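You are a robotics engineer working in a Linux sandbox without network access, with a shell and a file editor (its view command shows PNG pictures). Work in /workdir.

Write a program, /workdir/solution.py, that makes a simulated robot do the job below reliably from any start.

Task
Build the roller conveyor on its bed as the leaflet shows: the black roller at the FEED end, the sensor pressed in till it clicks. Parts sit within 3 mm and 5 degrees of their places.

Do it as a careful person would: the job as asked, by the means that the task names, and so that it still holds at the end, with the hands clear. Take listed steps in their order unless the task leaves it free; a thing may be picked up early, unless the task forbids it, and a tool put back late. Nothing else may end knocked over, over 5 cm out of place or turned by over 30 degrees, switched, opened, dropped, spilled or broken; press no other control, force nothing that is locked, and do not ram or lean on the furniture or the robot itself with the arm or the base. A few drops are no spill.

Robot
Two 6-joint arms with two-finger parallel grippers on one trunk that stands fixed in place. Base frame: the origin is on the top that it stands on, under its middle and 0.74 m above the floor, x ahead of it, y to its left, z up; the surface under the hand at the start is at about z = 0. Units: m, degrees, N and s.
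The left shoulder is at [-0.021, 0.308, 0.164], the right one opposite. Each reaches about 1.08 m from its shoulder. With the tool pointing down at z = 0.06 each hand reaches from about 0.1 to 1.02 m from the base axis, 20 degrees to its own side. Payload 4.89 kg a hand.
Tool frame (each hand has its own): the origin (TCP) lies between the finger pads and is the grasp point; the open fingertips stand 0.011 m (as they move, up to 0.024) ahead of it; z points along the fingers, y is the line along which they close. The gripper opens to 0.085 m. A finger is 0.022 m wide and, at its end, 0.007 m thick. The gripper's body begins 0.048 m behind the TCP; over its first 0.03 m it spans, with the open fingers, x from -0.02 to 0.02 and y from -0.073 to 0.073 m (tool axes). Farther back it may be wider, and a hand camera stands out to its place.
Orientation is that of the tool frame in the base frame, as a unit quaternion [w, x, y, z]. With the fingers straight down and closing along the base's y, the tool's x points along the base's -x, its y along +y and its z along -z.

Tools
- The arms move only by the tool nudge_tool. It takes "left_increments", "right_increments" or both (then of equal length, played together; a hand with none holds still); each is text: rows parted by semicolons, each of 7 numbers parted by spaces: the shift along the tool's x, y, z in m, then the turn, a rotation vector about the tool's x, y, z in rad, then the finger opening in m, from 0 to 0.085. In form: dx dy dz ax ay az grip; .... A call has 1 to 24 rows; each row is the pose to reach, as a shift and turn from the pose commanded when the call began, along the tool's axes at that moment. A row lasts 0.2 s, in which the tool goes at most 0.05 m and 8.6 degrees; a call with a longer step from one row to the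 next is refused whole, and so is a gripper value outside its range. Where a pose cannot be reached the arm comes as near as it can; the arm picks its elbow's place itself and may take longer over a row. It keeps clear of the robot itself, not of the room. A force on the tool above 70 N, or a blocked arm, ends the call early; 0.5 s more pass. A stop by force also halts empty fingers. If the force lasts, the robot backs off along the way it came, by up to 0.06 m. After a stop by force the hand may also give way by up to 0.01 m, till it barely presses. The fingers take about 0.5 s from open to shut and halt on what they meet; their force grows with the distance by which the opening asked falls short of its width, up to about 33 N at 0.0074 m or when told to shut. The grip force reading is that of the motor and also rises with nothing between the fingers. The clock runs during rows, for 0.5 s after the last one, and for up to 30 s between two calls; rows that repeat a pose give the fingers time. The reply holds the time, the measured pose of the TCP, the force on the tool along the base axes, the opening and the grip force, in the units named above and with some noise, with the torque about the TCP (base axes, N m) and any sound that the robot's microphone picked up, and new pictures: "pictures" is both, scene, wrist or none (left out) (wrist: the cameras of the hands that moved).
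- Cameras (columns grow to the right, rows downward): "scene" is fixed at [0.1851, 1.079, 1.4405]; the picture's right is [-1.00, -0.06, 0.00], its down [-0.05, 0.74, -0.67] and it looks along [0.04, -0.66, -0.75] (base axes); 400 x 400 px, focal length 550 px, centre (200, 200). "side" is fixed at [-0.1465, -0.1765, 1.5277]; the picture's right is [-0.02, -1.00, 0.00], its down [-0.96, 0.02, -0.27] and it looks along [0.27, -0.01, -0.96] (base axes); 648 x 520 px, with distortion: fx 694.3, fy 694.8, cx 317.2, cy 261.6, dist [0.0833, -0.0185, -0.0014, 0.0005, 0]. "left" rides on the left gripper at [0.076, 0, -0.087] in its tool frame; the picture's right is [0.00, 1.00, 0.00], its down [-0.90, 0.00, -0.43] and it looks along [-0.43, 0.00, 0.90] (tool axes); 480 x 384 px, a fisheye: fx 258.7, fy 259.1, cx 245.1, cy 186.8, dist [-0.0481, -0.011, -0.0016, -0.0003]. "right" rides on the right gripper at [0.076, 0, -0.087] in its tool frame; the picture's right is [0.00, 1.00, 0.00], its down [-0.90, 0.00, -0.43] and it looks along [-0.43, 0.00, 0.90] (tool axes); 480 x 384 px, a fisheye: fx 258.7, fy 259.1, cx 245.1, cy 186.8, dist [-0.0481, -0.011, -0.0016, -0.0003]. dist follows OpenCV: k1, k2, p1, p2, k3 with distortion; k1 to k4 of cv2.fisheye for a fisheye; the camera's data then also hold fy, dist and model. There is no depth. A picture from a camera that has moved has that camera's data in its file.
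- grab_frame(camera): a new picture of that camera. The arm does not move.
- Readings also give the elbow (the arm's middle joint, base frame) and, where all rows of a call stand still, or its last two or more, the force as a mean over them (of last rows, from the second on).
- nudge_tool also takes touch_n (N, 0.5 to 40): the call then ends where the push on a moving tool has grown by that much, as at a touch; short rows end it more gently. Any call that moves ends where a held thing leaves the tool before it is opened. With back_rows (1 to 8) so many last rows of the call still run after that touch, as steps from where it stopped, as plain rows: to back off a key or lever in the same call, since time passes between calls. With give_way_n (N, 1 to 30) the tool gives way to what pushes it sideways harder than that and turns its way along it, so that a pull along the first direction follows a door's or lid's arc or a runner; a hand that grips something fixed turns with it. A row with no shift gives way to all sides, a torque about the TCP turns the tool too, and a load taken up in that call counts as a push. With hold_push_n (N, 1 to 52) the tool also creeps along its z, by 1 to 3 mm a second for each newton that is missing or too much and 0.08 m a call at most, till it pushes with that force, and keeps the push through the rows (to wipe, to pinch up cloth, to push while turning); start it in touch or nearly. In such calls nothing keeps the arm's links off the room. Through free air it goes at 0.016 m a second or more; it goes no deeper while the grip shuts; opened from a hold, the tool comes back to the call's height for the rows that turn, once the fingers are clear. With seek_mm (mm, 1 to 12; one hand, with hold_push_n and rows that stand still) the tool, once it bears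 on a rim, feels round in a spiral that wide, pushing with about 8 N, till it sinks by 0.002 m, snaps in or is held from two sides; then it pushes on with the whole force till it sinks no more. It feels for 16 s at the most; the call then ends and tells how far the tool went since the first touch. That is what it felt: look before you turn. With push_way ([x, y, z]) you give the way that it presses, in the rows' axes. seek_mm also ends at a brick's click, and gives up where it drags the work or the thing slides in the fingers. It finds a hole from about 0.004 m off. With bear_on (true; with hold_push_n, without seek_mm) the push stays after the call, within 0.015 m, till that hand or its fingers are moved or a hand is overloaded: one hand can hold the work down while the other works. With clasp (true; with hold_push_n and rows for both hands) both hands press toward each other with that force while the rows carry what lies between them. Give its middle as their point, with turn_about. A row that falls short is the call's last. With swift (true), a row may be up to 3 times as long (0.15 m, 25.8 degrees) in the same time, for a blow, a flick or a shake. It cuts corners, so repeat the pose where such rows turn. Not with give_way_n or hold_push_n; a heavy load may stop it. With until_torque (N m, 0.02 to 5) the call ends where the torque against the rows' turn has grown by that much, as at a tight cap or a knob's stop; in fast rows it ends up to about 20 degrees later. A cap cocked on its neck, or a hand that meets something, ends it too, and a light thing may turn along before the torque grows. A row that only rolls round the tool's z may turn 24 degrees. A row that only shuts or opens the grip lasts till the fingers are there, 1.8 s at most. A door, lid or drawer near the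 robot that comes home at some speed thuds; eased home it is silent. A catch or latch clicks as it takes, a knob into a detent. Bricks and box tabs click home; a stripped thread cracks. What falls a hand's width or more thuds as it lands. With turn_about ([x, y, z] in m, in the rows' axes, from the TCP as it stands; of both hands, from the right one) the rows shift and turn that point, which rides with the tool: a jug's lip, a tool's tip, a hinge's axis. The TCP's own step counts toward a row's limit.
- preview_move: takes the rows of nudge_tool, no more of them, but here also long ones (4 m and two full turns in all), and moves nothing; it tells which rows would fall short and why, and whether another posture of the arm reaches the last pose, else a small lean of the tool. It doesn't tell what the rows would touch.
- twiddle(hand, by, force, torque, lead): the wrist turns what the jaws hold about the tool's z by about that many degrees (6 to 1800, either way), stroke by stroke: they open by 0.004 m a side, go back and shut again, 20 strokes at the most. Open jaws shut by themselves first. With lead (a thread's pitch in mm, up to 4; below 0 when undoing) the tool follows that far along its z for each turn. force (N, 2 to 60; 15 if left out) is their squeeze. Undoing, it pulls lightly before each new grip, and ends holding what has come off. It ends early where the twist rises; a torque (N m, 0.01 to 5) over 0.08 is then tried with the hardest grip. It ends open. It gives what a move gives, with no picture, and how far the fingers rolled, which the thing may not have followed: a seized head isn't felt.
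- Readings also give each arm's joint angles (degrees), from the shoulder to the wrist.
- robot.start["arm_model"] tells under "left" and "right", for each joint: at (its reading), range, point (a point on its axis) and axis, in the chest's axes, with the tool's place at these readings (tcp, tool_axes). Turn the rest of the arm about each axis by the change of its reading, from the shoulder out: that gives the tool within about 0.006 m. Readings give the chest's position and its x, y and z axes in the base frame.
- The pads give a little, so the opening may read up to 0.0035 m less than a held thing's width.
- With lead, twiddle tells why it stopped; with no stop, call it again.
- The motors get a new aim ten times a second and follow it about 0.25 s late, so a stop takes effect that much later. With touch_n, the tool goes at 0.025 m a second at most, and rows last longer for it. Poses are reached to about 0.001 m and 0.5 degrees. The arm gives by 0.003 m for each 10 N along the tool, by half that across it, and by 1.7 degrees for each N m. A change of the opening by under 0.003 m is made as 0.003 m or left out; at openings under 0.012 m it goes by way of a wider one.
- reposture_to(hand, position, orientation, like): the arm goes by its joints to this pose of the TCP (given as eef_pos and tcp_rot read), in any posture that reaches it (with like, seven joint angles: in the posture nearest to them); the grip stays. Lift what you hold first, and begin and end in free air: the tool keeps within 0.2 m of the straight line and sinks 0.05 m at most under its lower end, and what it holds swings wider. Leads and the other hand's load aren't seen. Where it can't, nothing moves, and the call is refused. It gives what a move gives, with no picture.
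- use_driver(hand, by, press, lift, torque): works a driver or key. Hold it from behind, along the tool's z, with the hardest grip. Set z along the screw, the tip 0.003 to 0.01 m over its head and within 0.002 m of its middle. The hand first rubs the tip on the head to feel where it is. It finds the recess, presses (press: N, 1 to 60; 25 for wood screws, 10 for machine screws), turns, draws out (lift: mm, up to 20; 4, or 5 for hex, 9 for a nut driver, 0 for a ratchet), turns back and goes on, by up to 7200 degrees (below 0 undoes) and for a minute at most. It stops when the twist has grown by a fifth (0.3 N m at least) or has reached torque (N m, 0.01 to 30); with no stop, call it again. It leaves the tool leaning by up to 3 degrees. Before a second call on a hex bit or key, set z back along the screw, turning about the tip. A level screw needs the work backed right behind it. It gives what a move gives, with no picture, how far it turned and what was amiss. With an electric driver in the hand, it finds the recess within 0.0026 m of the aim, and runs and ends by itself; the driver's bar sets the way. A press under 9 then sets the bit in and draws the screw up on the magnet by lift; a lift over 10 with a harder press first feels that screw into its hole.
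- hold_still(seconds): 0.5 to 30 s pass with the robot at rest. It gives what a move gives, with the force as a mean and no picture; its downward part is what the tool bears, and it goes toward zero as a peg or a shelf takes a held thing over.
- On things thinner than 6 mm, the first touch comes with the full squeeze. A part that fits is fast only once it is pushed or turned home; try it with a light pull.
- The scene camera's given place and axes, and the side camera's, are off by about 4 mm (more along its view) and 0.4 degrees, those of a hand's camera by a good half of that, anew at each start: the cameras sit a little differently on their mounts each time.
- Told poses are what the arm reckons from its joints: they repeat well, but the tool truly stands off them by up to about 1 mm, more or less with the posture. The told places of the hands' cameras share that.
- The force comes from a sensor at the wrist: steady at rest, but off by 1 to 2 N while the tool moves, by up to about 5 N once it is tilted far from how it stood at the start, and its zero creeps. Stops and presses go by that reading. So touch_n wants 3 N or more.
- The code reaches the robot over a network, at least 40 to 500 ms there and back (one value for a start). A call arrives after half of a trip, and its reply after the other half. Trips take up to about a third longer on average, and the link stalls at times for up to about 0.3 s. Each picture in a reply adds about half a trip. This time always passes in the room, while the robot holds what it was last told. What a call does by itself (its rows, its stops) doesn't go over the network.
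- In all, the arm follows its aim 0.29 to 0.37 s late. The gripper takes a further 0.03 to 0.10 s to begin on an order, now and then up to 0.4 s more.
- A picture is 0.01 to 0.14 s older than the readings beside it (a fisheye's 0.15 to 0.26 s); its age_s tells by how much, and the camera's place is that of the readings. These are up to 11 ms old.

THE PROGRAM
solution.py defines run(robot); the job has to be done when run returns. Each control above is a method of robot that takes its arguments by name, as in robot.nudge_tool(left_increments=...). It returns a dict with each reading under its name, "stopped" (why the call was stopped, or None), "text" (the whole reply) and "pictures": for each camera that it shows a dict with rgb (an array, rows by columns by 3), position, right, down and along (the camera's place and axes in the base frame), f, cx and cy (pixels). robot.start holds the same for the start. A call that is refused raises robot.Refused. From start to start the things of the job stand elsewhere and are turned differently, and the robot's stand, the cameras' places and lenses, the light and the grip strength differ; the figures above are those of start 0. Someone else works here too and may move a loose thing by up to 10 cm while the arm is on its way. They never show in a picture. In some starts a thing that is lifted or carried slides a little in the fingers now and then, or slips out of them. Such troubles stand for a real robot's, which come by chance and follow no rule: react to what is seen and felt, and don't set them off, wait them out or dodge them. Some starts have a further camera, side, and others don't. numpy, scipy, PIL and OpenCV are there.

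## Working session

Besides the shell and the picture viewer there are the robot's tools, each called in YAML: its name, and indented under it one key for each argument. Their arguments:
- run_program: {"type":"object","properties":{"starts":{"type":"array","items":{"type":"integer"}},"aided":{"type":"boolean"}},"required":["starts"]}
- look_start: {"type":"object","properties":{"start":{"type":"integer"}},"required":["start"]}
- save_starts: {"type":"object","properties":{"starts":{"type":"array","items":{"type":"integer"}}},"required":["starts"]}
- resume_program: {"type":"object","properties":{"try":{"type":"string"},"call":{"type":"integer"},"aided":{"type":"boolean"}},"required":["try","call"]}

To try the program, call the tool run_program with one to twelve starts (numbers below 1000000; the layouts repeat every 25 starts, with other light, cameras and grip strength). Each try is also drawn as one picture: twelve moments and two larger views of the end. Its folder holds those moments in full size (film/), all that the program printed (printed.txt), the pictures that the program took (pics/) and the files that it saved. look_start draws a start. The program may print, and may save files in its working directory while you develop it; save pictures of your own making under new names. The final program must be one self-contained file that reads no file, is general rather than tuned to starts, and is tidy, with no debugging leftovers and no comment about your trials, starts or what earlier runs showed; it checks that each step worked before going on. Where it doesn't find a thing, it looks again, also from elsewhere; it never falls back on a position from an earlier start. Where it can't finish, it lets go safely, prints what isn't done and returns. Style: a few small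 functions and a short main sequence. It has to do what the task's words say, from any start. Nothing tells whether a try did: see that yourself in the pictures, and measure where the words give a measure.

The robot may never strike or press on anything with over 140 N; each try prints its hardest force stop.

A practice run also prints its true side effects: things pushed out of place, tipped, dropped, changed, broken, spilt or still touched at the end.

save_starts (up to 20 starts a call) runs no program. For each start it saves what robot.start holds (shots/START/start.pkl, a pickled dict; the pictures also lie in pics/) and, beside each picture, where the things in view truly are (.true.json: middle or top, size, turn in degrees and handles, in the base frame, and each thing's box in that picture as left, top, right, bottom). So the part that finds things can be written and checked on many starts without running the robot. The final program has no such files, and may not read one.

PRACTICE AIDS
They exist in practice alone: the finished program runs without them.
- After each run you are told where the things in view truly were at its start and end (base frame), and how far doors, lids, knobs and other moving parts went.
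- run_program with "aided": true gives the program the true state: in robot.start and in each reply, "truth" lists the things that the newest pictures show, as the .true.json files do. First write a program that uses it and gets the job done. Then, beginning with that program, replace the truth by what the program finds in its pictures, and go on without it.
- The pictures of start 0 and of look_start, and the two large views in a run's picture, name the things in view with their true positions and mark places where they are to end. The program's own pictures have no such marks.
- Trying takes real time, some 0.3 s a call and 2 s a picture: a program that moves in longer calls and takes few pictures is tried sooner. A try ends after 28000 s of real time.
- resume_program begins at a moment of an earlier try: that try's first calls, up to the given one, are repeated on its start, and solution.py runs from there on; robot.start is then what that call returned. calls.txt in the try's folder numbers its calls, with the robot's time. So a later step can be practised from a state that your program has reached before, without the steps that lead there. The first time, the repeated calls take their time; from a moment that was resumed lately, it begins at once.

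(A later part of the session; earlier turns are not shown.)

run_program:
  starts: [900,901,902,903,904,905,906,907,908,909]

```text
start 900: the program ran to its end; ended at 986 s after 500 calls; force stops 0; side effects: none; picture: runs/049_start900/film.png
truly, at the start (base frame, m): side frame middle [0.405, -0.608, 0.039], turned -99.0 degrees; guide rail middle [0.046, -0.587, 0.008], turned -51.0 degrees; side frame middle [0.458, -0.616, 0.039], turned -99.0 degrees; guide rail middle [0.305, -0.56, 0.008], turned -91.0 degrees; drive roller middle [0.232, 0.045, 0.018], turned -87.0 degrees; roller middle [0.234, 0.005, 0.018], turned -87.0 degrees; roller middle [0.236, -0.035, 0.018], turned -87.0 degrees; roller middle [0.295, 0.286, 0.012], turned -31.0 degrees; roller middle [0.148, 0.126, 0.015], turned 103.0 degrees; roller middle [0.23, 0.085, 0.018], turned -87.0 degrees; sensor arch middle [0.38, 0.229, 0.062], turned 12.0 degrees; end stop middle [0.454, -0.132, 0.044], turned -34.0 degrees; counting sensor middle [0.367, -0.03, 0.012], turned 36.0 degrees; leaflet middle [0.618, -0.166, 0.133], turned -88.0 degrees; slotted block middle [0.454, -0.132, 0.009], turned -34.0 degrees; arch stand middle [0.37, 0.119, 0.009], turned -13.0 degrees
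truly, at the end (base frame, m): side frame middle [0.35, -0.25, 0.043], turned 90.0 degrees; guide rail middle [0.271, -0.249, 0.07], turned 90.0 degrees; side frame middle [0.27, -0.25, 0.043], turned 90.0 degrees; guide rail middle [0.351, -0.249, 0.07], turned 90.0 degrees; drive roller middle [0.31, -0.149, 0.051], turned -90.0 degrees; roller middle [0.31, -0.269, 0.051], turned -90.0 degrees; roller middle [0.31, -0.229, 0.051], turned -90.0 degrees; roller middle [0.312, -0.309, 0.051], turned 90.0 degrees; roller middle [0.31, -0.35, 0.051], turned 90.0 degrees; roller middle [0.311, -0.189, 0.051], turned -90.0 degrees; sensor arch middle [0.31, -0.29, 0.07], turned -90.0 degrees; end stop middle [0.31, -0.396, 0.048], turned -89.0 degrees; counting sensor middle [0.31, -0.29, 0.135], turned 90.0 degrees; leaflet middle [0.618, -0.166, 0.133], turned -88.0 degrees
The conveyor is built; the sensor has clicked.

start 901: the program ran to its end; ended at 815 s after 450 calls; force stops 0; side effects: none; picture: runs/049_start901/film.png
truly, at the start (base frame, m): side frame middle [0.412, -0.357, 0.039], turned -75.0 degrees; guide rail middle [0.155, -0.292, 0.008], turned 91.0 degrees; side frame middle [0.464, -0.342, 0.039], turned -75.0 degrees; guide rail middle [0.283, -0.375, 0.008], turned -68.0 degrees; drive roller middle [0.265, 0.262, 0.018], turned -83.0 degrees; roller middle [0.27, 0.222, 0.018], turned -83.0 degrees; roller middle [0.275, 0.183, 0.018], turned -83.0 degrees; roller middle [0.063, 0.307, 0.012], turned 93.0 degrees; roller middle [0.255, 0.341, 0.018], turned -83.0 degrees; roller middle [0.26, 0.302, 0.018], turned -83.0 degrees; sensor arch middle [0.564, 0.307, 0.058], turned -26.0 degrees; end stop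 middle [0.476, 0.018, 0.044], turned -25.0 degrees; counting sensor middle [0.367, 0.17, 0.012], turned 50.0 degrees; leaflet middle [0.636, -0.023, 0.133], turned -90.0 degrees; arch stand middle [0.41, 0.315, 0.009], turned 0.0 degrees; slotted block middle [0.476, 0.018, 0.009], turned -25.0 degrees
truly, at the end (base frame, m): side frame middle [0.27, -0.05, 0.043], turned 90.0 degrees; guide rail middle [0.35, -0.049, 0.07], turned 90.0 degrees; side frame middle [0.35, -0.05, 0.043], turned 90.0 degrees; guide rail middle [0.27, -0.049, 0.07], turned -90.0 degrees; drive roller middle [0.309, 0.051, 0.051], turned -90.0 degrees; roller middle [0.31, -0.109, 0.051], turned -90.0 degrees; roller middle [0.31, 0.011, 0.051], turned -90.0 degrees; roller middle [0.311, -0.149, 0.051], turned 90.0 degrees; roller middle [0.311, -0.029, 0.051], turned 90.0 degrees; roller middle [0.31, -0.069, 0.051], turned -90.0 degrees; sensor arch middle [0.31, -0.09, 0.07], turned -90.0 degrees; end stop middle [0.31, -0.196, 0.048], turned -90.0 degrees; counting sensor middle [0.31, -0.09, 0.135], turned 90.0 degrees; frame rack middle [0.438, -0.35, 0.009], turned -75.0 degrees; arch stand middle [0.41, 0.315, 0.009], turned 0.0 degrees
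The conveyor is built; the sensor has clicked.

start 902: the program ran to its end; ended at 742 s after 432 calls; force stops 0; side effects: none; picture: runs/049_start902/film.png
truly, at the start (base frame, m): side frame middle [0.413, -0.573, 0.039], turned -77.0 degrees; guide rail middle [0.111, -0.598, 0.008], turned -166.0 degrees; side frame middle [0.466, -0.56, 0.039], turned -77.0 degrees; guide rail middle [0.323, -0.568, 0.008], turned -90.0 degrees; drive roller middle [0.161, -0.066, 0.012], turned -138.0 degrees; roller middle [0.275, 0.016, 0.018], turned -90.0 degrees; roller middle [0.275, -0.024, 0.018], turned -90.0 degrees; roller middle [0.067, 0.158, 0.012], turned 9.0 degrees; roller middle [0.275, 0.136, 0.018], turned -90.0 degrees; roller middle [0.275, 0.096, 0.018], turned -90.0 degrees; sensor arch middle [0.5, 0.006, 0.058], turned 86.0 degrees; end stop middle [0.455, -0.191, 0.044], turned -30.0 degrees; counting sensor middle [0.373, -0.03, 0.012], turned -85.0 degrees; slotted block middle [0.455, -0.191, 0.009], turned -30.0 degrees; roller cradle middle [0.275, 0.075, 0.006], turned -90.0 degrees; arch stand middle [0.496, 0.095, 0.009], turned 0.0 degrees
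truly, at the end (base frame, m): side frame middle [0.27, -0.249, 0.043], turned 90.0 degrees; guide rail middle [0.27, -0.249, 0.07], turned 90.0 degrees; side frame middle [0.35, -0.25, 0.043], turned 90.0 degrees; guide rail middle [0.351, -0.25, 0.07], turned 90.0 degrees; drive roller middle [0.309, -0.149, 0.051], turned 90.0 degrees; roller middle [0.31, -0.269, 0.051], turned -90.0 degrees; roller middle [0.311, -0.349, 0.051], turned -90.0 degrees; roller middle [0.311, -0.309, 0.051], turned -90.0 degrees; roller middle [0.31, -0.189, 0.051], turned -90.0 degrees; roller middle [0.311, -0.229, 0.051], turned -90.0 degrees; sensor arch middle [0.31, -0.29, 0.07], turned 90.0 degrees; end stop middle [0.31, -0.396, 0.048], turned -90.0 degrees; counting sensor middle [0.31, -0.29, 0.135], turned 90.0 degrees; leaflet middle [0.633, -0.254, 0.133], turned -89.0 degrees; frame rack middle [0.44, -0.566, 0.009], turned -77.0 degrees
The conveyor is built; the sensor has clicked.

start 903: the program ran to its end; ended at 950 s after 463 calls; force stops 0; side effects: none; picture: runs/049_start903/film.png
truly, at the start (base frame, m): side frame middle [0.386, -0.353, 0.039], turned -113.0 degrees; guide rail middle [0.134, -0.069, 0.008], turned 62.0 degrees; side frame middle [0.436, -0.375, 0.039], turned -113.0 degrees; guide rail middle [0.228, -0.362, 0.008], turned -60.0 degrees; drive roller middle [0.23, 0.252, 0.018], turned -83.0 degrees; roller middle [0.235, 0.212, 0.018], turned -83.0 degrees; roller middle [0.24, 0.173, 0.018], turned -83.0 degrees; roller middle [0.273, 0.466, 0.012], turned -36.0 degrees; roller middle [0.22, 0.331, 0.018], turned -83.0 degrees; roller middle [0.225, 0.292, 0.018], turned -83.0 degrees; sensor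 arch middle [0.478, 0.36, 0.013], turned -10.0 degrees; end stop middle [0.45, 0.044, 0.044], turned 11.0 degrees; counting sensor middle [0.435, 0.222, 0.012], turned 3.0 degrees; leaflet middle [0.627, 0.038, 0.133], turned -91.0 degrees; slotted block middle [0.45, 0.044, 0.009], turned 11.0 degrees; frame rack middle [0.411, -0.364, 0.009], turned -113.0 degrees
truly, at the end (base frame, m): side frame middle [0.27, -0.05, 0.043], turned -90.0 degrees; guide rail middle [0.35, -0.05, 0.07], turned 90.0 degrees; side frame middle [0.35, -0.05, 0.043], turned -90.0 degrees; guide rail middle [0.27, -0.049, 0.07], turned -90.0 degrees; drive roller middle [0.309, 0.051, 0.051], turned -90.0 degrees; roller middle [0.31, -0.109, 0.051], turned -90.0 degrees; roller middle [0.31, 0.011, 0.051], turned -90.0 degrees; roller middle [0.31, -0.149, 0.051], turned -90.0 degrees; roller middle [0.309, -0.069, 0.051], turned -90.0 degrees; roller middle [0.31, -0.03, 0.051], turned -90.0 degrees; sensor arch middle [0.31, -0.09, 0.07], turned -90.0 degrees; end stop middle [0.31, -0.196, 0.048], turned 90.0 degrees; counting sensor middle [0.31, -0.09, 0.135], turned 89.0 degrees; frame rack middle [0.411, -0.364, 0.009], turned -113.0 degrees; arch stand middle [0.384, 0.358, 0.009], turned -10.0 degrees
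Setback: the sensor is no longer where it was seen.
The conveyor is built; the sensor has clicked.

start 904: the program ran to its end; ended at 2291 s after 1188 calls; force stops 0; side effects: none; picture: runs/049_start904/film.png
truly, at the start (base frame, m): side frame middle [0.412, -0.309, 0.039], turned -90.0 degrees; guide rail middle [0.093, -0.141, 0.008], turned 81.0 degrees; side frame middle [0.466, -0.309, 0.039], turned -90.0 degrees; guide rail middle [0.289, -0.377, 0.008], turned 72.0 degrees; drive roller middle [0.198, 0.322, 0.018], turned -84.0 degrees; roller middle [0.202, 0.283, 0.018], turned -84.0 degrees; roller middle [0.205, 0.243, 0.018], turned -84.0 degrees; roller middle [0.261, 0.59, 0.012], turned 69.0 degrees; roller middle [0.19, 0.402, 0.018], turned -84.0 degrees; roller middle [0.194, 0.362, 0.018], turned -84.0 degrees; sensor arch middle [0.427, 0.415, 0.062], turned 106.0 degrees; end stop middle [0.461, 0.028, 0.044], turned -8.0 degrees; counting sensor middle [0.451, 0.177, 0.012], turned 25.0 degrees; frame rack middle [0.439, -0.309, 0.009], turned -90.0 degrees; leaflet middle [0.602, -0.008, 0.133], turned -90.0 degrees; slotted block middle [0.461, 0.028, 0.009], turned -8.0 degrees
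truly, at the end (base frame, m): side frame middle [0.35, 0.0, 0.043], turned 90.0 degrees; guide rail middle [0.27, 0.001, 0.07], turned 90.0 degrees; side frame middle [0.27, 0.0, 0.043], turned 90.0 degrees; guide rail middle [0.35, -0.001, 0.07], turned 90.0 degrees; drive roller middle [0.309, 0.1, 0.051], turned -91.0 degrees; roller middle [0.31, 0.02, 0.051], turned -91.0 degrees; roller middle [0.31, 0.06, 0.051], turned -91.0 degrees; roller middle [0.311, -0.02, 0.051], turned -91.0 degrees; roller middle [0.309, -0.06, 0.051], turned 90.0 degrees; roller middle [0.311, -0.1, 0.051], turned -91.0 degrees; sensor arch middle [0.31, -0.04, 0.07], turned 90.0 degrees; end stop middle [0.31, -0.146, 0.048], turned -90.0 degrees; counting sensor middle [0.31, -0.04, 0.135], turned 90.0 degrees; frame rack middle [0.439, -0.309, 0.009], turned -90.0 degrees; arch stand middle [0.369, 0.345, 0.009], turned 33.0 degrees
Setback: the fingers did not get hold of the silver roller.
Setback: the silver roller slipped out of the fingers.
Setback: no silver roller can be taken to its seat.
Setback: no silver roller can be taken to its seat.
Setback: no silver roller can be taken to its seat.
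Setback: the sensor does not go into its seat.
Setback: the sensor does not go into its seat.
Setback: the sensor had to be set aside first.
The conveyor is built; the sensor has clicked.

start 905: the program ran to its end; ended at 970 s after 447 calls; force stops 0; side effects: none; picture: runs/049_start905/film.png
truly, at the start (base frame, m): side frame middle [0.356, -0.392, 0.039], turned -102.0 degrees; guide rail middle [0.49, -0.121, 0.008], turned -89.0 degrees; side frame middle [0.409, -0.403, 0.039], turned -102.0 degrees; guide rail middle [0.087, -0.236, 0.008], turned 104.0 degrees; drive roller middle [0.201, 0.254, 0.018], turned -84.0 degrees; roller middle [0.205, 0.214, 0.018], turned -84.0 degrees; roller middle [0.209, 0.174, 0.018], turned -84.0 degrees; roller middle [0.366, 0.489, 0.012], turned 143.0 degrees; roller middle [0.193, 0.334, 0.018], turned -84.0 degrees; roller middle [0.197, 0.294, 0.018], turned -84.0 degrees; sensor arch middle [0.587, 0.264, 0.058], turned 94.0 degrees; end stop middle [0.467, 0.062, 0.044], turned 15.0 degrees; counting sensor middle [0.339, 0.232, 0.012], turned -66.0 degrees; leaflet middle [0.629, -0.05, 0.133], turned -90.0 degrees; slotted block middle [0.467, 0.062, 0.009], turned 15.0 degrees; arch stand middle [0.41, 0.315, 0.009], turned 0.0 degrees
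truly, at the end (base frame, m): side frame middle [0.27, -0.049, 0.043], turned 90.0 degrees; guide rail middle [0.27, -0.05, 0.07], turned -90.0 degrees; side frame middle [0.35, -0.049, 0.043], turned 90.0 degrees; guide rail middle [0.35, -0.049, 0.07], turned 90.0 degrees; drive roller middle [0.309, 0.051, 0.051], turned -90.0 degrees; roller middle [0.309, -0.109, 0.051], turned -90.0 degrees; roller middle [0.309, -0.029, 0.051], turned -90.0 degrees; roller middle [0.309, -0.149, 0.051], turned 90.0 degrees; roller middle [0.309, 0.011, 0.051], turned -90.0 degrees; roller middle [0.309, -0.069, 0.051], turned -90.0 degrees; sensor arch middle [0.31, -0.09, 0.07], turned 90.0 degrees; end stop middle [0.31, -0.196, 0.048], turned 90.0 degrees; counting sensor middle [0.31, -0.09, 0.135], turned 90.0 degrees; frame rack middle [0.383, -0.398, 0.009], turned -102.0 degrees; arch stand middle [0.41, 0.315, 0.009], turned 0.0 degrees
The conveyor is built; the sensor has clicked.

start 906: the program ran to its end; ended at 775 s after 435 calls; force stops 0; side effects: none; picture: runs/049_start906/film.png
truly, at the start (base frame, m): side frame middle [0.343, -0.408, 0.039], turned -91.0 degrees; guide rail middle [0.246, -0.442, 0.008], turned 93.0 degrees; side frame middle [0.397, -0.409, 0.039], turned -91.0 degrees; guide rail middle [0.081, -0.228, 0.008], turned -47.0 degrees; drive roller middle [0.271, 0.249, 0.018], turned -95.0 degrees; roller middle [0.268, 0.209, 0.018], turned -95.0 degrees; roller middle [0.361, 0.16, 0.012], turned 68.0 degrees; roller middle [0.344, 0.426, 0.012], turned 153.0 degrees; roller middle [0.278, 0.329, 0.018], turned -95.0 degrees; roller middle [0.275, 0.289, 0.018], turned -95.0 degrees; sensor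 arch middle [0.542, 0.375, 0.062], turned 60.0 degrees; end stop middle [0.458, 0.097, 0.044], turned -33.0 degrees; counting sensor middle [0.549, 0.136, 0.012], turned -99.0 degrees; leaflet middle [0.613, -0.13, 0.133], turned -92.0 degrees; slotted block middle [0.458, 0.097, 0.009], turned -33.0 degrees; frame rack middle [0.37, -0.409, 0.009], turned -91.0 degrees
truly, at the end (base frame, m): side frame middle [0.27, -0.05, 0.043], turned 90.0 degrees; guide rail middle [0.271, -0.051, 0.07], turned 90.0 degrees; side frame middle [0.35, -0.05, 0.043], turned 90.0 degrees; guide rail middle [0.35, -0.049, 0.07], turned -90.0 degrees; drive roller middle [0.31, 0.05, 0.051], turned -90.0 degrees; roller middle [0.31, -0.03, 0.051], turned -90.0 degrees; roller middle [0.31, -0.11, 0.051], turned 91.0 degrees; roller middle [0.31, -0.15, 0.051], turned 91.0 degrees; roller middle [0.31, -0.07, 0.051], turned 91.0 degrees; roller middle [0.311, 0.01, 0.051], turned -90.0 degrees; sensor arch middle [0.31, -0.09, 0.07], turned 90.0 degrees; end stop middle [0.31, -0.196, 0.048], turned -90.0 degrees; counting sensor middle [0.31, -0.09, 0.135], turned 90.0 degrees; frame rack middle [0.37, -0.409, 0.009], turned -91.0 degrees; arch stand middle [0.479, 0.318, 0.009], turned -19.0 degrees
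The conveyor is built; the sensor has clicked.

start 907: the program ran to its end; ended at 897 s after 419 calls; force stops 0; side effects: none; picture: runs/049_start907/film.png
truly, at the start (base frame, m): side frame middle [0.402, -0.3, 0.039], turned -102.0 degrees; guide rail middle [0.08, -0.222, 0.008], turned 124.0 degrees; side frame middle [0.454, -0.311, 0.039], turned -102.0 degrees; guide rail middle [0.258, -0.258, 0.008], turned -82.0 degrees; drive roller middle [0.151, 0.301, 0.012], turned -36.0 degrees; roller middle [0.296, 0.311, 0.018], turned -85.0 degrees; roller middle [0.3, 0.271, 0.018], turned -85.0 degrees; roller middle [0.244, 0.552, 0.012], turned 124.0 degrees; roller middle [0.286, 0.43, 0.018], turned -85.0 degrees; roller middle [0.289, 0.39, 0.018], turned -85.0 degrees; sensor arch middle [0.532, 0.436, 0.058], turned 167.0 degrees; end stop middle [0.459, 0.204, 0.044], turned 15.0 degrees; counting sensor middle [0.391, 0.25, 0.012], turned -164.0 degrees; leaflet middle [0.622, 0.007, 0.133], turned -88.0 degrees; arch stand middle [0.41, 0.415, 0.009], turned 0.0 degrees; slotted block middle [0.459, 0.204, 0.009], turned 15.0 degrees
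truly, at the end (base frame, m): side frame middle [0.27, 0.05, 0.043], turned -90.0 degrees; guide rail middle [0.35, 0.051, 0.07], turned 90.0 degrees; side frame middle [0.35, 0.05, 0.043], turned -90.0 degrees; guide rail middle [0.27, 0.05, 0.07], turned -90.0 degrees; drive roller middle [0.309, 0.151, 0.051], turned -90.0 degrees; roller middle [0.311, -0.01, 0.051], turned -90.0 degrees; roller middle [0.311, 0.111, 0.051], turned -90.0 degrees; roller middle [0.31, -0.05, 0.051], turned 90.0 degrees; roller middle [0.31, 0.071, 0.051], turned -90.0 degrees; roller middle [0.31, 0.031, 0.051], turned -90.0 degrees; sensor arch middle [0.31, 0.01, 0.07], turned 90.0 degrees; end stop middle [0.31, -0.096, 0.048], turned 90.0 degrees; counting sensor middle [0.31, 0.01, 0.135], turned -91.0 degrees; arch stand middle [0.41, 0.415, 0.009], turned 0.0 degrees; frame rack middle [0.428, -0.306, 0.009], turned -102.0 degrees
The conveyor is built; the sensor has clicked.

start 908: the program ran to its end; ended at 1178 s after 513 calls; force stops 0; side effects: none; picture: runs/049_start908/film.png
truly, at the start (base frame, m): side frame middle [0.383, -0.233, 0.039], turned -78.0 degrees; guide rail middle [0.183, -0.293, 0.008], turned 112.0 degrees; side frame middle [0.436, -0.221, 0.039], turned -78.0 degrees; guide rail middle [0.283, -0.262, 0.008], turned -87.0 degrees; drive roller middle [0.2, 0.395, 0.018], turned -82.0 degrees; roller middle [0.206, 0.356, 0.018], turned -82.0 degrees; roller middle [0.212, 0.316, 0.018], turned -82.0 degrees; roller middle [0.182, 0.514, 0.018], turned -82.0 degrees; roller middle [0.188, 0.474, 0.018], turned -82.0 degrees; roller middle [0.194, 0.435, 0.018], turned -82.0 degrees; sensor arch middle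 [0.305, 0.656, 0.058], turned -114.0 degrees; end stop middle [0.471, 0.194, 0.044], turned 14.0 degrees; counting sensor middle [0.496, 0.312, 0.012], turned 104.0 degrees; frame rack middle [0.41, -0.227, 0.009], turned -78.0 degrees; leaflet middle [0.629, 0.1, 0.133], turned -90.0 degrees
truly, at the end (base frame, m): side frame middle [0.27, 0.1, 0.043], turned 90.0 degrees; guide rail middle [0.35, 0.1, 0.07], turned -90.0 degrees; side frame middle [0.35, 0.1, 0.043], turned 90.0 degrees; guide rail middle [0.27, 0.099, 0.07], turned -90.0 degrees; drive roller middle [0.31, 0.2, 0.051], turned -89.0 degrees; roller middle [0.311, 0.04, 0.051], turned -89.0 degrees; roller middle [0.31, 0.16, 0.051], turned -89.0 degrees; roller middle [0.31, 0.12, 0.051], turned -89.0 degrees; roller middle [0.31, 0.08, 0.051], turned -89.0 degrees; roller middle [0.311, 0.0, 0.051], turned 90.0 degrees; sensor arch middle [0.31, 0.06, 0.07], turned 90.0 degrees; end stop middle [0.31, -0.046, 0.048], turned 90.0 degrees; counting sensor middle [0.31, 0.06, 0.135], turned -90.0 degrees; arch stand middle [0.41, 0.465, 0.009], turned 0.0 degrees
Setback: the silver roller slipped out of the fingers.
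Setback: the silver roller slipped out of the fingers.
The conveyor is built; the sensor has clicked.

start 909: the program ran to its end; ended at 869 s after 522 calls; force stops 0; side effects: none; picture: runs/049_start909/film.png
truly, at the start (base frame, m): side frame middle [0.267, -0.466, 0.039], turned -85.0 degrees; guide rail middle [0.187, -0.499, 0.008], turned 92.0 degrees; side frame middle [0.321, -0.461, 0.039], turned -85.0 degrees; guide rail middle [-0.002, -0.221, 0.008], turned -110.0 degrees; drive roller middle [0.252, 0.194, 0.018], turned -89.0 degrees; roller middle [0.252, 0.154, 0.018], turned -89.0 degrees; roller middle [0.253, 0.114, 0.018], turned -89.0 degrees; roller middle [0.035, 0.203, 0.012], turned 132.0 degrees; roller middle [0.251, 0.274, 0.018], turned -89.0 degrees; roller middle [0.251, 0.234, 0.018], turned -89.0 degrees; sensor arch middle [0.491, 0.235, 0.058], turned 95.0 degrees; end stop middle [0.41, -0.005, 0.044], turned 0.0 degrees; counting sensor middle [0.39, 0.085, 0.012], turned -145.0 degrees; leaflet middle [0.571, -0.076, 0.133], turned -87.0 degrees; slotted block middle [0.41, -0.005, 0.009], turned 0.0 degrees; arch stand middle [0.36, 0.265, 0.009], turned 0.0 degrees
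truly, at the end (base frame, m): side frame middle [0.3, -0.1, 0.043], turned -90.0 degrees; guide rail middle [0.22, -0.1, 0.07], turned -90.0 degrees; side frame middle [0.22, -0.1, 0.043], turned 90.0 degrees; guide rail middle [0.3, -0.1, 0.07], turned -90.0 degrees; drive roller middle [0.26, 0.0, 0.051], turned -90.0 degrees; roller middle [0.261, -0.12, 0.051], turned -90.0 degrees; roller middle [0.26, -0.04, 0.051], turned -90.0 degrees; roller middle [0.261, -0.2, 0.051], turned 90.0 degrees; roller middle [0.26, -0.08, 0.051], turned -90.0 degrees; roller middle [0.261, -0.16, 0.051], turned -90.0 degrees; sensor arch middle [0.26, -0.14, 0.07], turned 90.0 degrees; end stop middle [0.26, -0.246, 0.048], turned -90.0 degrees; counting sensor middle [0.26, -0.14, 0.135], turned 90.0 degrees; arch stand middle [0.36, 0.265, 0.009], turned 0.0 degrees
The conveyor is built; the sensor has clicked.
```

```bash
cd /workdir && cmp solution.py /tmp/solution_049.py && echo same && wc -l solution.py && python -m py_compile solution.py && grep -nE "open\(|pickle|truth|np\.load|imread|imwrite|\.save" solution.py | head; ls runs | tail -12; for k in 900 901 902 903 904 905 906 907 908 909; do echo "== $k"; tail -n 30 runs/049_start$k/printed.txt; done
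```

```text
same
2059 solution.py
048_start822
048_start823
049_start900
049_start901
049_start902
049_start903
049_start904
049_start905
049_start906
049_start907
049_start908
049_start909
== 900
The conveyor is built; the sensor has clicked.
== 901
The conveyor is built; the sensor has clicked.
== 902
The conveyor is built; the sensor has clicked.
== 903
Setback: the sensor is no longer where it was seen.
The conveyor is built; the sensor has clicked.
== 904
Setback: the fingers did not get hold of the silver roller.
Setback: the silver roller slipped out of the fingers.
Setback: no silver roller can be taken to its seat.
Setback: no silver roller can be taken to its seat.
Setback: no silver roller can be taken to its seat.
Setback: the sensor does not go into its seat.
Setback: the sensor does not go into its seat.
Setback: the sensor had to be set aside first.
The conveyor is built; the sensor has clicked.
== 905
The conveyor is built; the sensor has clicked.
== 906
The conveyor is built; the sensor has clicked.
== 907
The conveyor is built; the sensor has clicked.
== 908
Setback: the silver roller slipped out of the fingers.
Setback: the silver roller slipped out of the fingers.
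The conveyor is built; the sensor has clicked.
== 909
The conveyor is built; the sensor has clicked.
```

```bash
cd /workdir && ls runs/049_start904 runs/049_start904/film; ls runs/049_start904/pics | wc -l; grep -niE "start [0-9]|trial|earlier run|debug|todo|xxx|run [0-9]" solution.py | head; grep -n "print(" solution.py; tail -n 45 solution.py
```

```text
runs/049_start904:
calls.txt
film
film.png
pics
printed.txt
solution.py

runs/049_start904/film:
00_0s.png
01_52s.png
02_129s.png
03_182s.png
04_306s.png
05_516s.png
06_809s.png
07_1064s.png
08_1315s.png
09_1538s.png
10_1910s.png
11_2291s.png
566
2001:            print(f"Setback: {setback}.")
2016:            print(f"Setback: {setback}.")
2039:            print(f"While standing clear: {trouble}.")
2056:        print(f"Not seen in place: {', '.join(wrong)}." if wrong else "The conveyor is built; the sensor has clicked.")
2058:        print(f"Stopped: {trouble}. Not done: {', '.join(undone(cell))}.")
        except Setback as setback:
            print(f"Setback: {setback}.")
            recover(cell)
            if attempt == ATTEMPTS - 1 or any(arm.load for arm in cell.arms):
                raise


def misplaced(cell):
    """The names of the parts that a last look does not show in their seats."""
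    doubtful = list(cell.placed)
    for x in -0.08, 0.08, 0:
        if doubtful:
            views = cell.look_at(apply(cell.bed.pose, (x, 0, 0.05)), distance=0.22)
            realign(cell, views)
            doubtful = [part for part in doubtful if not is_at(cell, part, views)]
    return [part.kind.name for part in doubtful]


def stand_clear(cell):
    """Puts down whatever is still held, and takes both hands away from the work."""
    for action, *arguments in (recover,), *((Cell.park, arm) for arm in cell.arms):
        try:
            action(cell, *arguments)
        except (Setback, cell.robot.Refused) as trouble:
            print(f"While standing clear: {trouble}.")


def undone(cell):
    """What is left of the job."""
    parts = [f"the {step.kind.name}" for step in STEPS[len(cell.placed):]]
    return parts + ([] if cell.clicked() else ["the sensor's click"]) + ["the last look"]


def run(robot):
    cell = Cell(robot)
    try:
        cell.explore()
        for step in STEPS:
            persist(cell, install, step)
        persist(cell, press_home, cell.placed[-1])
        wrong = misplaced(cell)
        print(f"Not seen in place: {', '.join(wrong)}." if wrong else "The conveyor is built; the sensor has clicked.")
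    except (Setback, robot.Refused) as trouble:
        print(f"Stopped: {trouble}. Not done: {', '.join(undone(cell))}.")
    stand_clear(cell)
```

```bash
cd /workdir && ls runs/049* -d; ls runs/*.png 2>/dev/null | tail -3; find runs/049_start904 -maxdepth 1 -type f | xargs ls -la; cut -c1-110 runs/049_start904/calls.txt | awk 'NR%40==1'
```

```text
runs/049_start900
runs/049_start901
runs/049_start902
runs/049_start903
runs/049_start904
runs/049_start905
runs/049_start906
runs/049_start907
runs/049_start908
runs/049_start909
-rw-r--r-- 1 agent agent   28715 Jan  1  1970 runs/049_start904/calls.txt
-rw-r--r-- 1 agent agent 1087535 Jan  1  1970 runs/049_start904/film.png
-rw-r--r-- 1 agent agent     459 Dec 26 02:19 runs/049_start904/printed.txt
-rw-r--r-- 1 agent agent  101699 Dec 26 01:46 runs/049_start904/solution.py
1 2.6 s nudge_tool
41 60.8 s grab_frame
81 144.5 s preview_move
121 223.5 s nudge_tool
161 323.7 s nudge_tool
201 416.6 s nudge_tool
241 493.8 s nudge_tool
281 583.2 s nudge_tool
321 672.3 s grab_frame
361 746.5 s preview_move
401 821.4 s preview_move
441 884.9 s grab_frame
481 975.3 s grab_frame
521 1075.3 s preview_move
561 1160.4 s preview_move
601 1224.3 s grab_frame
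641 1284.5 s preview_move
681 1355.6 s grab_frame
721 1416.5 s grab_frame
761 1475.0 s preview_move
801 1545.0 s grab_frame
841 1610.0 s nudge_tool
881 1695.4 s nudge_tool
921 1770.1 s nudge_tool
961 1837.7 s grab_frame
1001 1905.3 s preview_move
1041 1981.4 s preview_move
1081 2060.9 s preview_move
1121 2157.8 s nudge_tool
1161 2241.3 s nudge_tool
```

View /workdir/runs/049_start904/film.png

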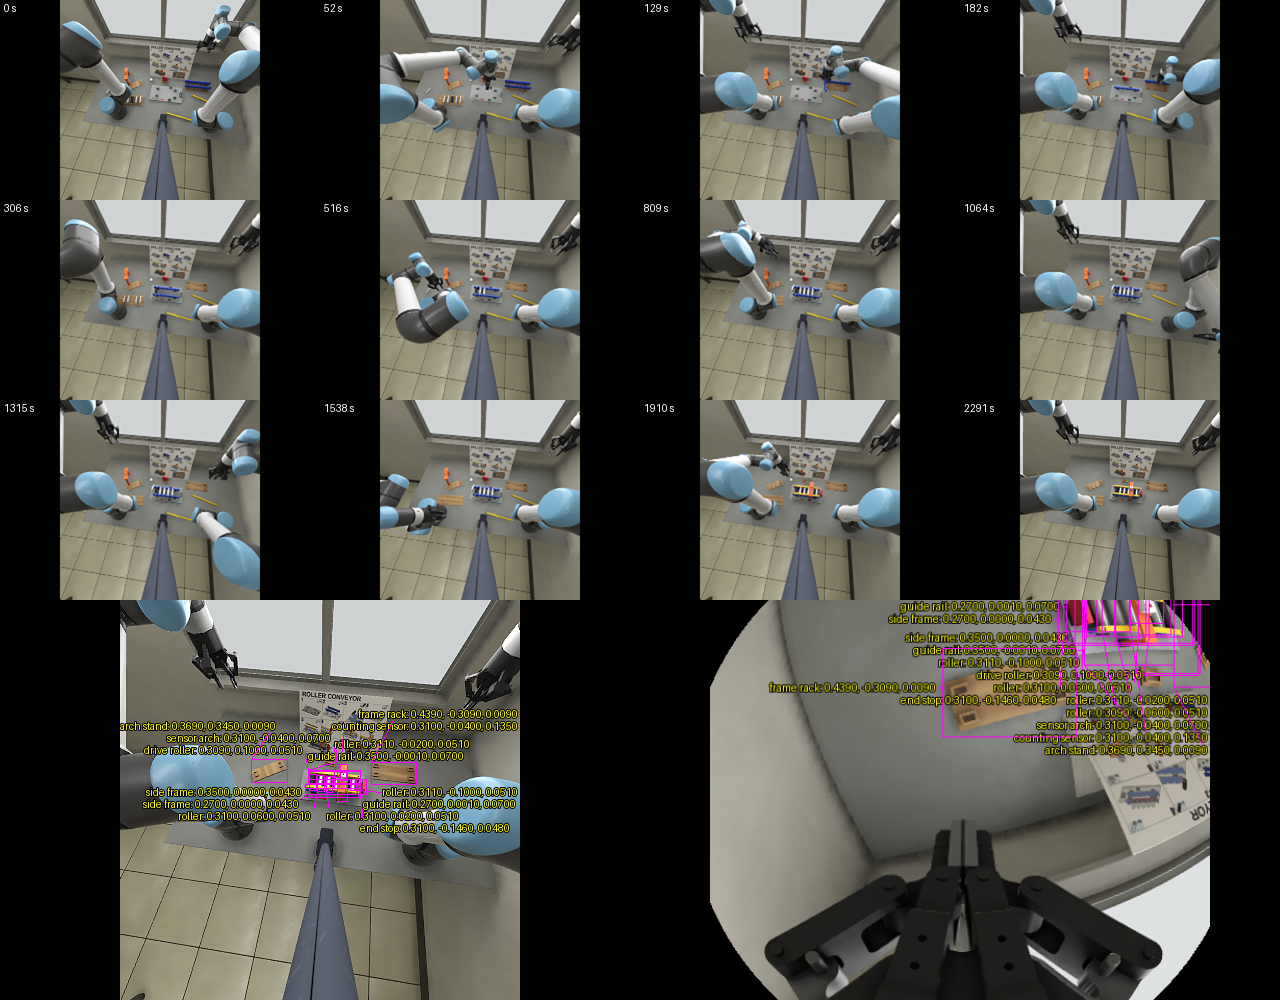

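```bash
cd /workdir && cmp solution.py runs/049_start904/solution.py && echo "same as the one tried"
```

```text
same as the one tried
```

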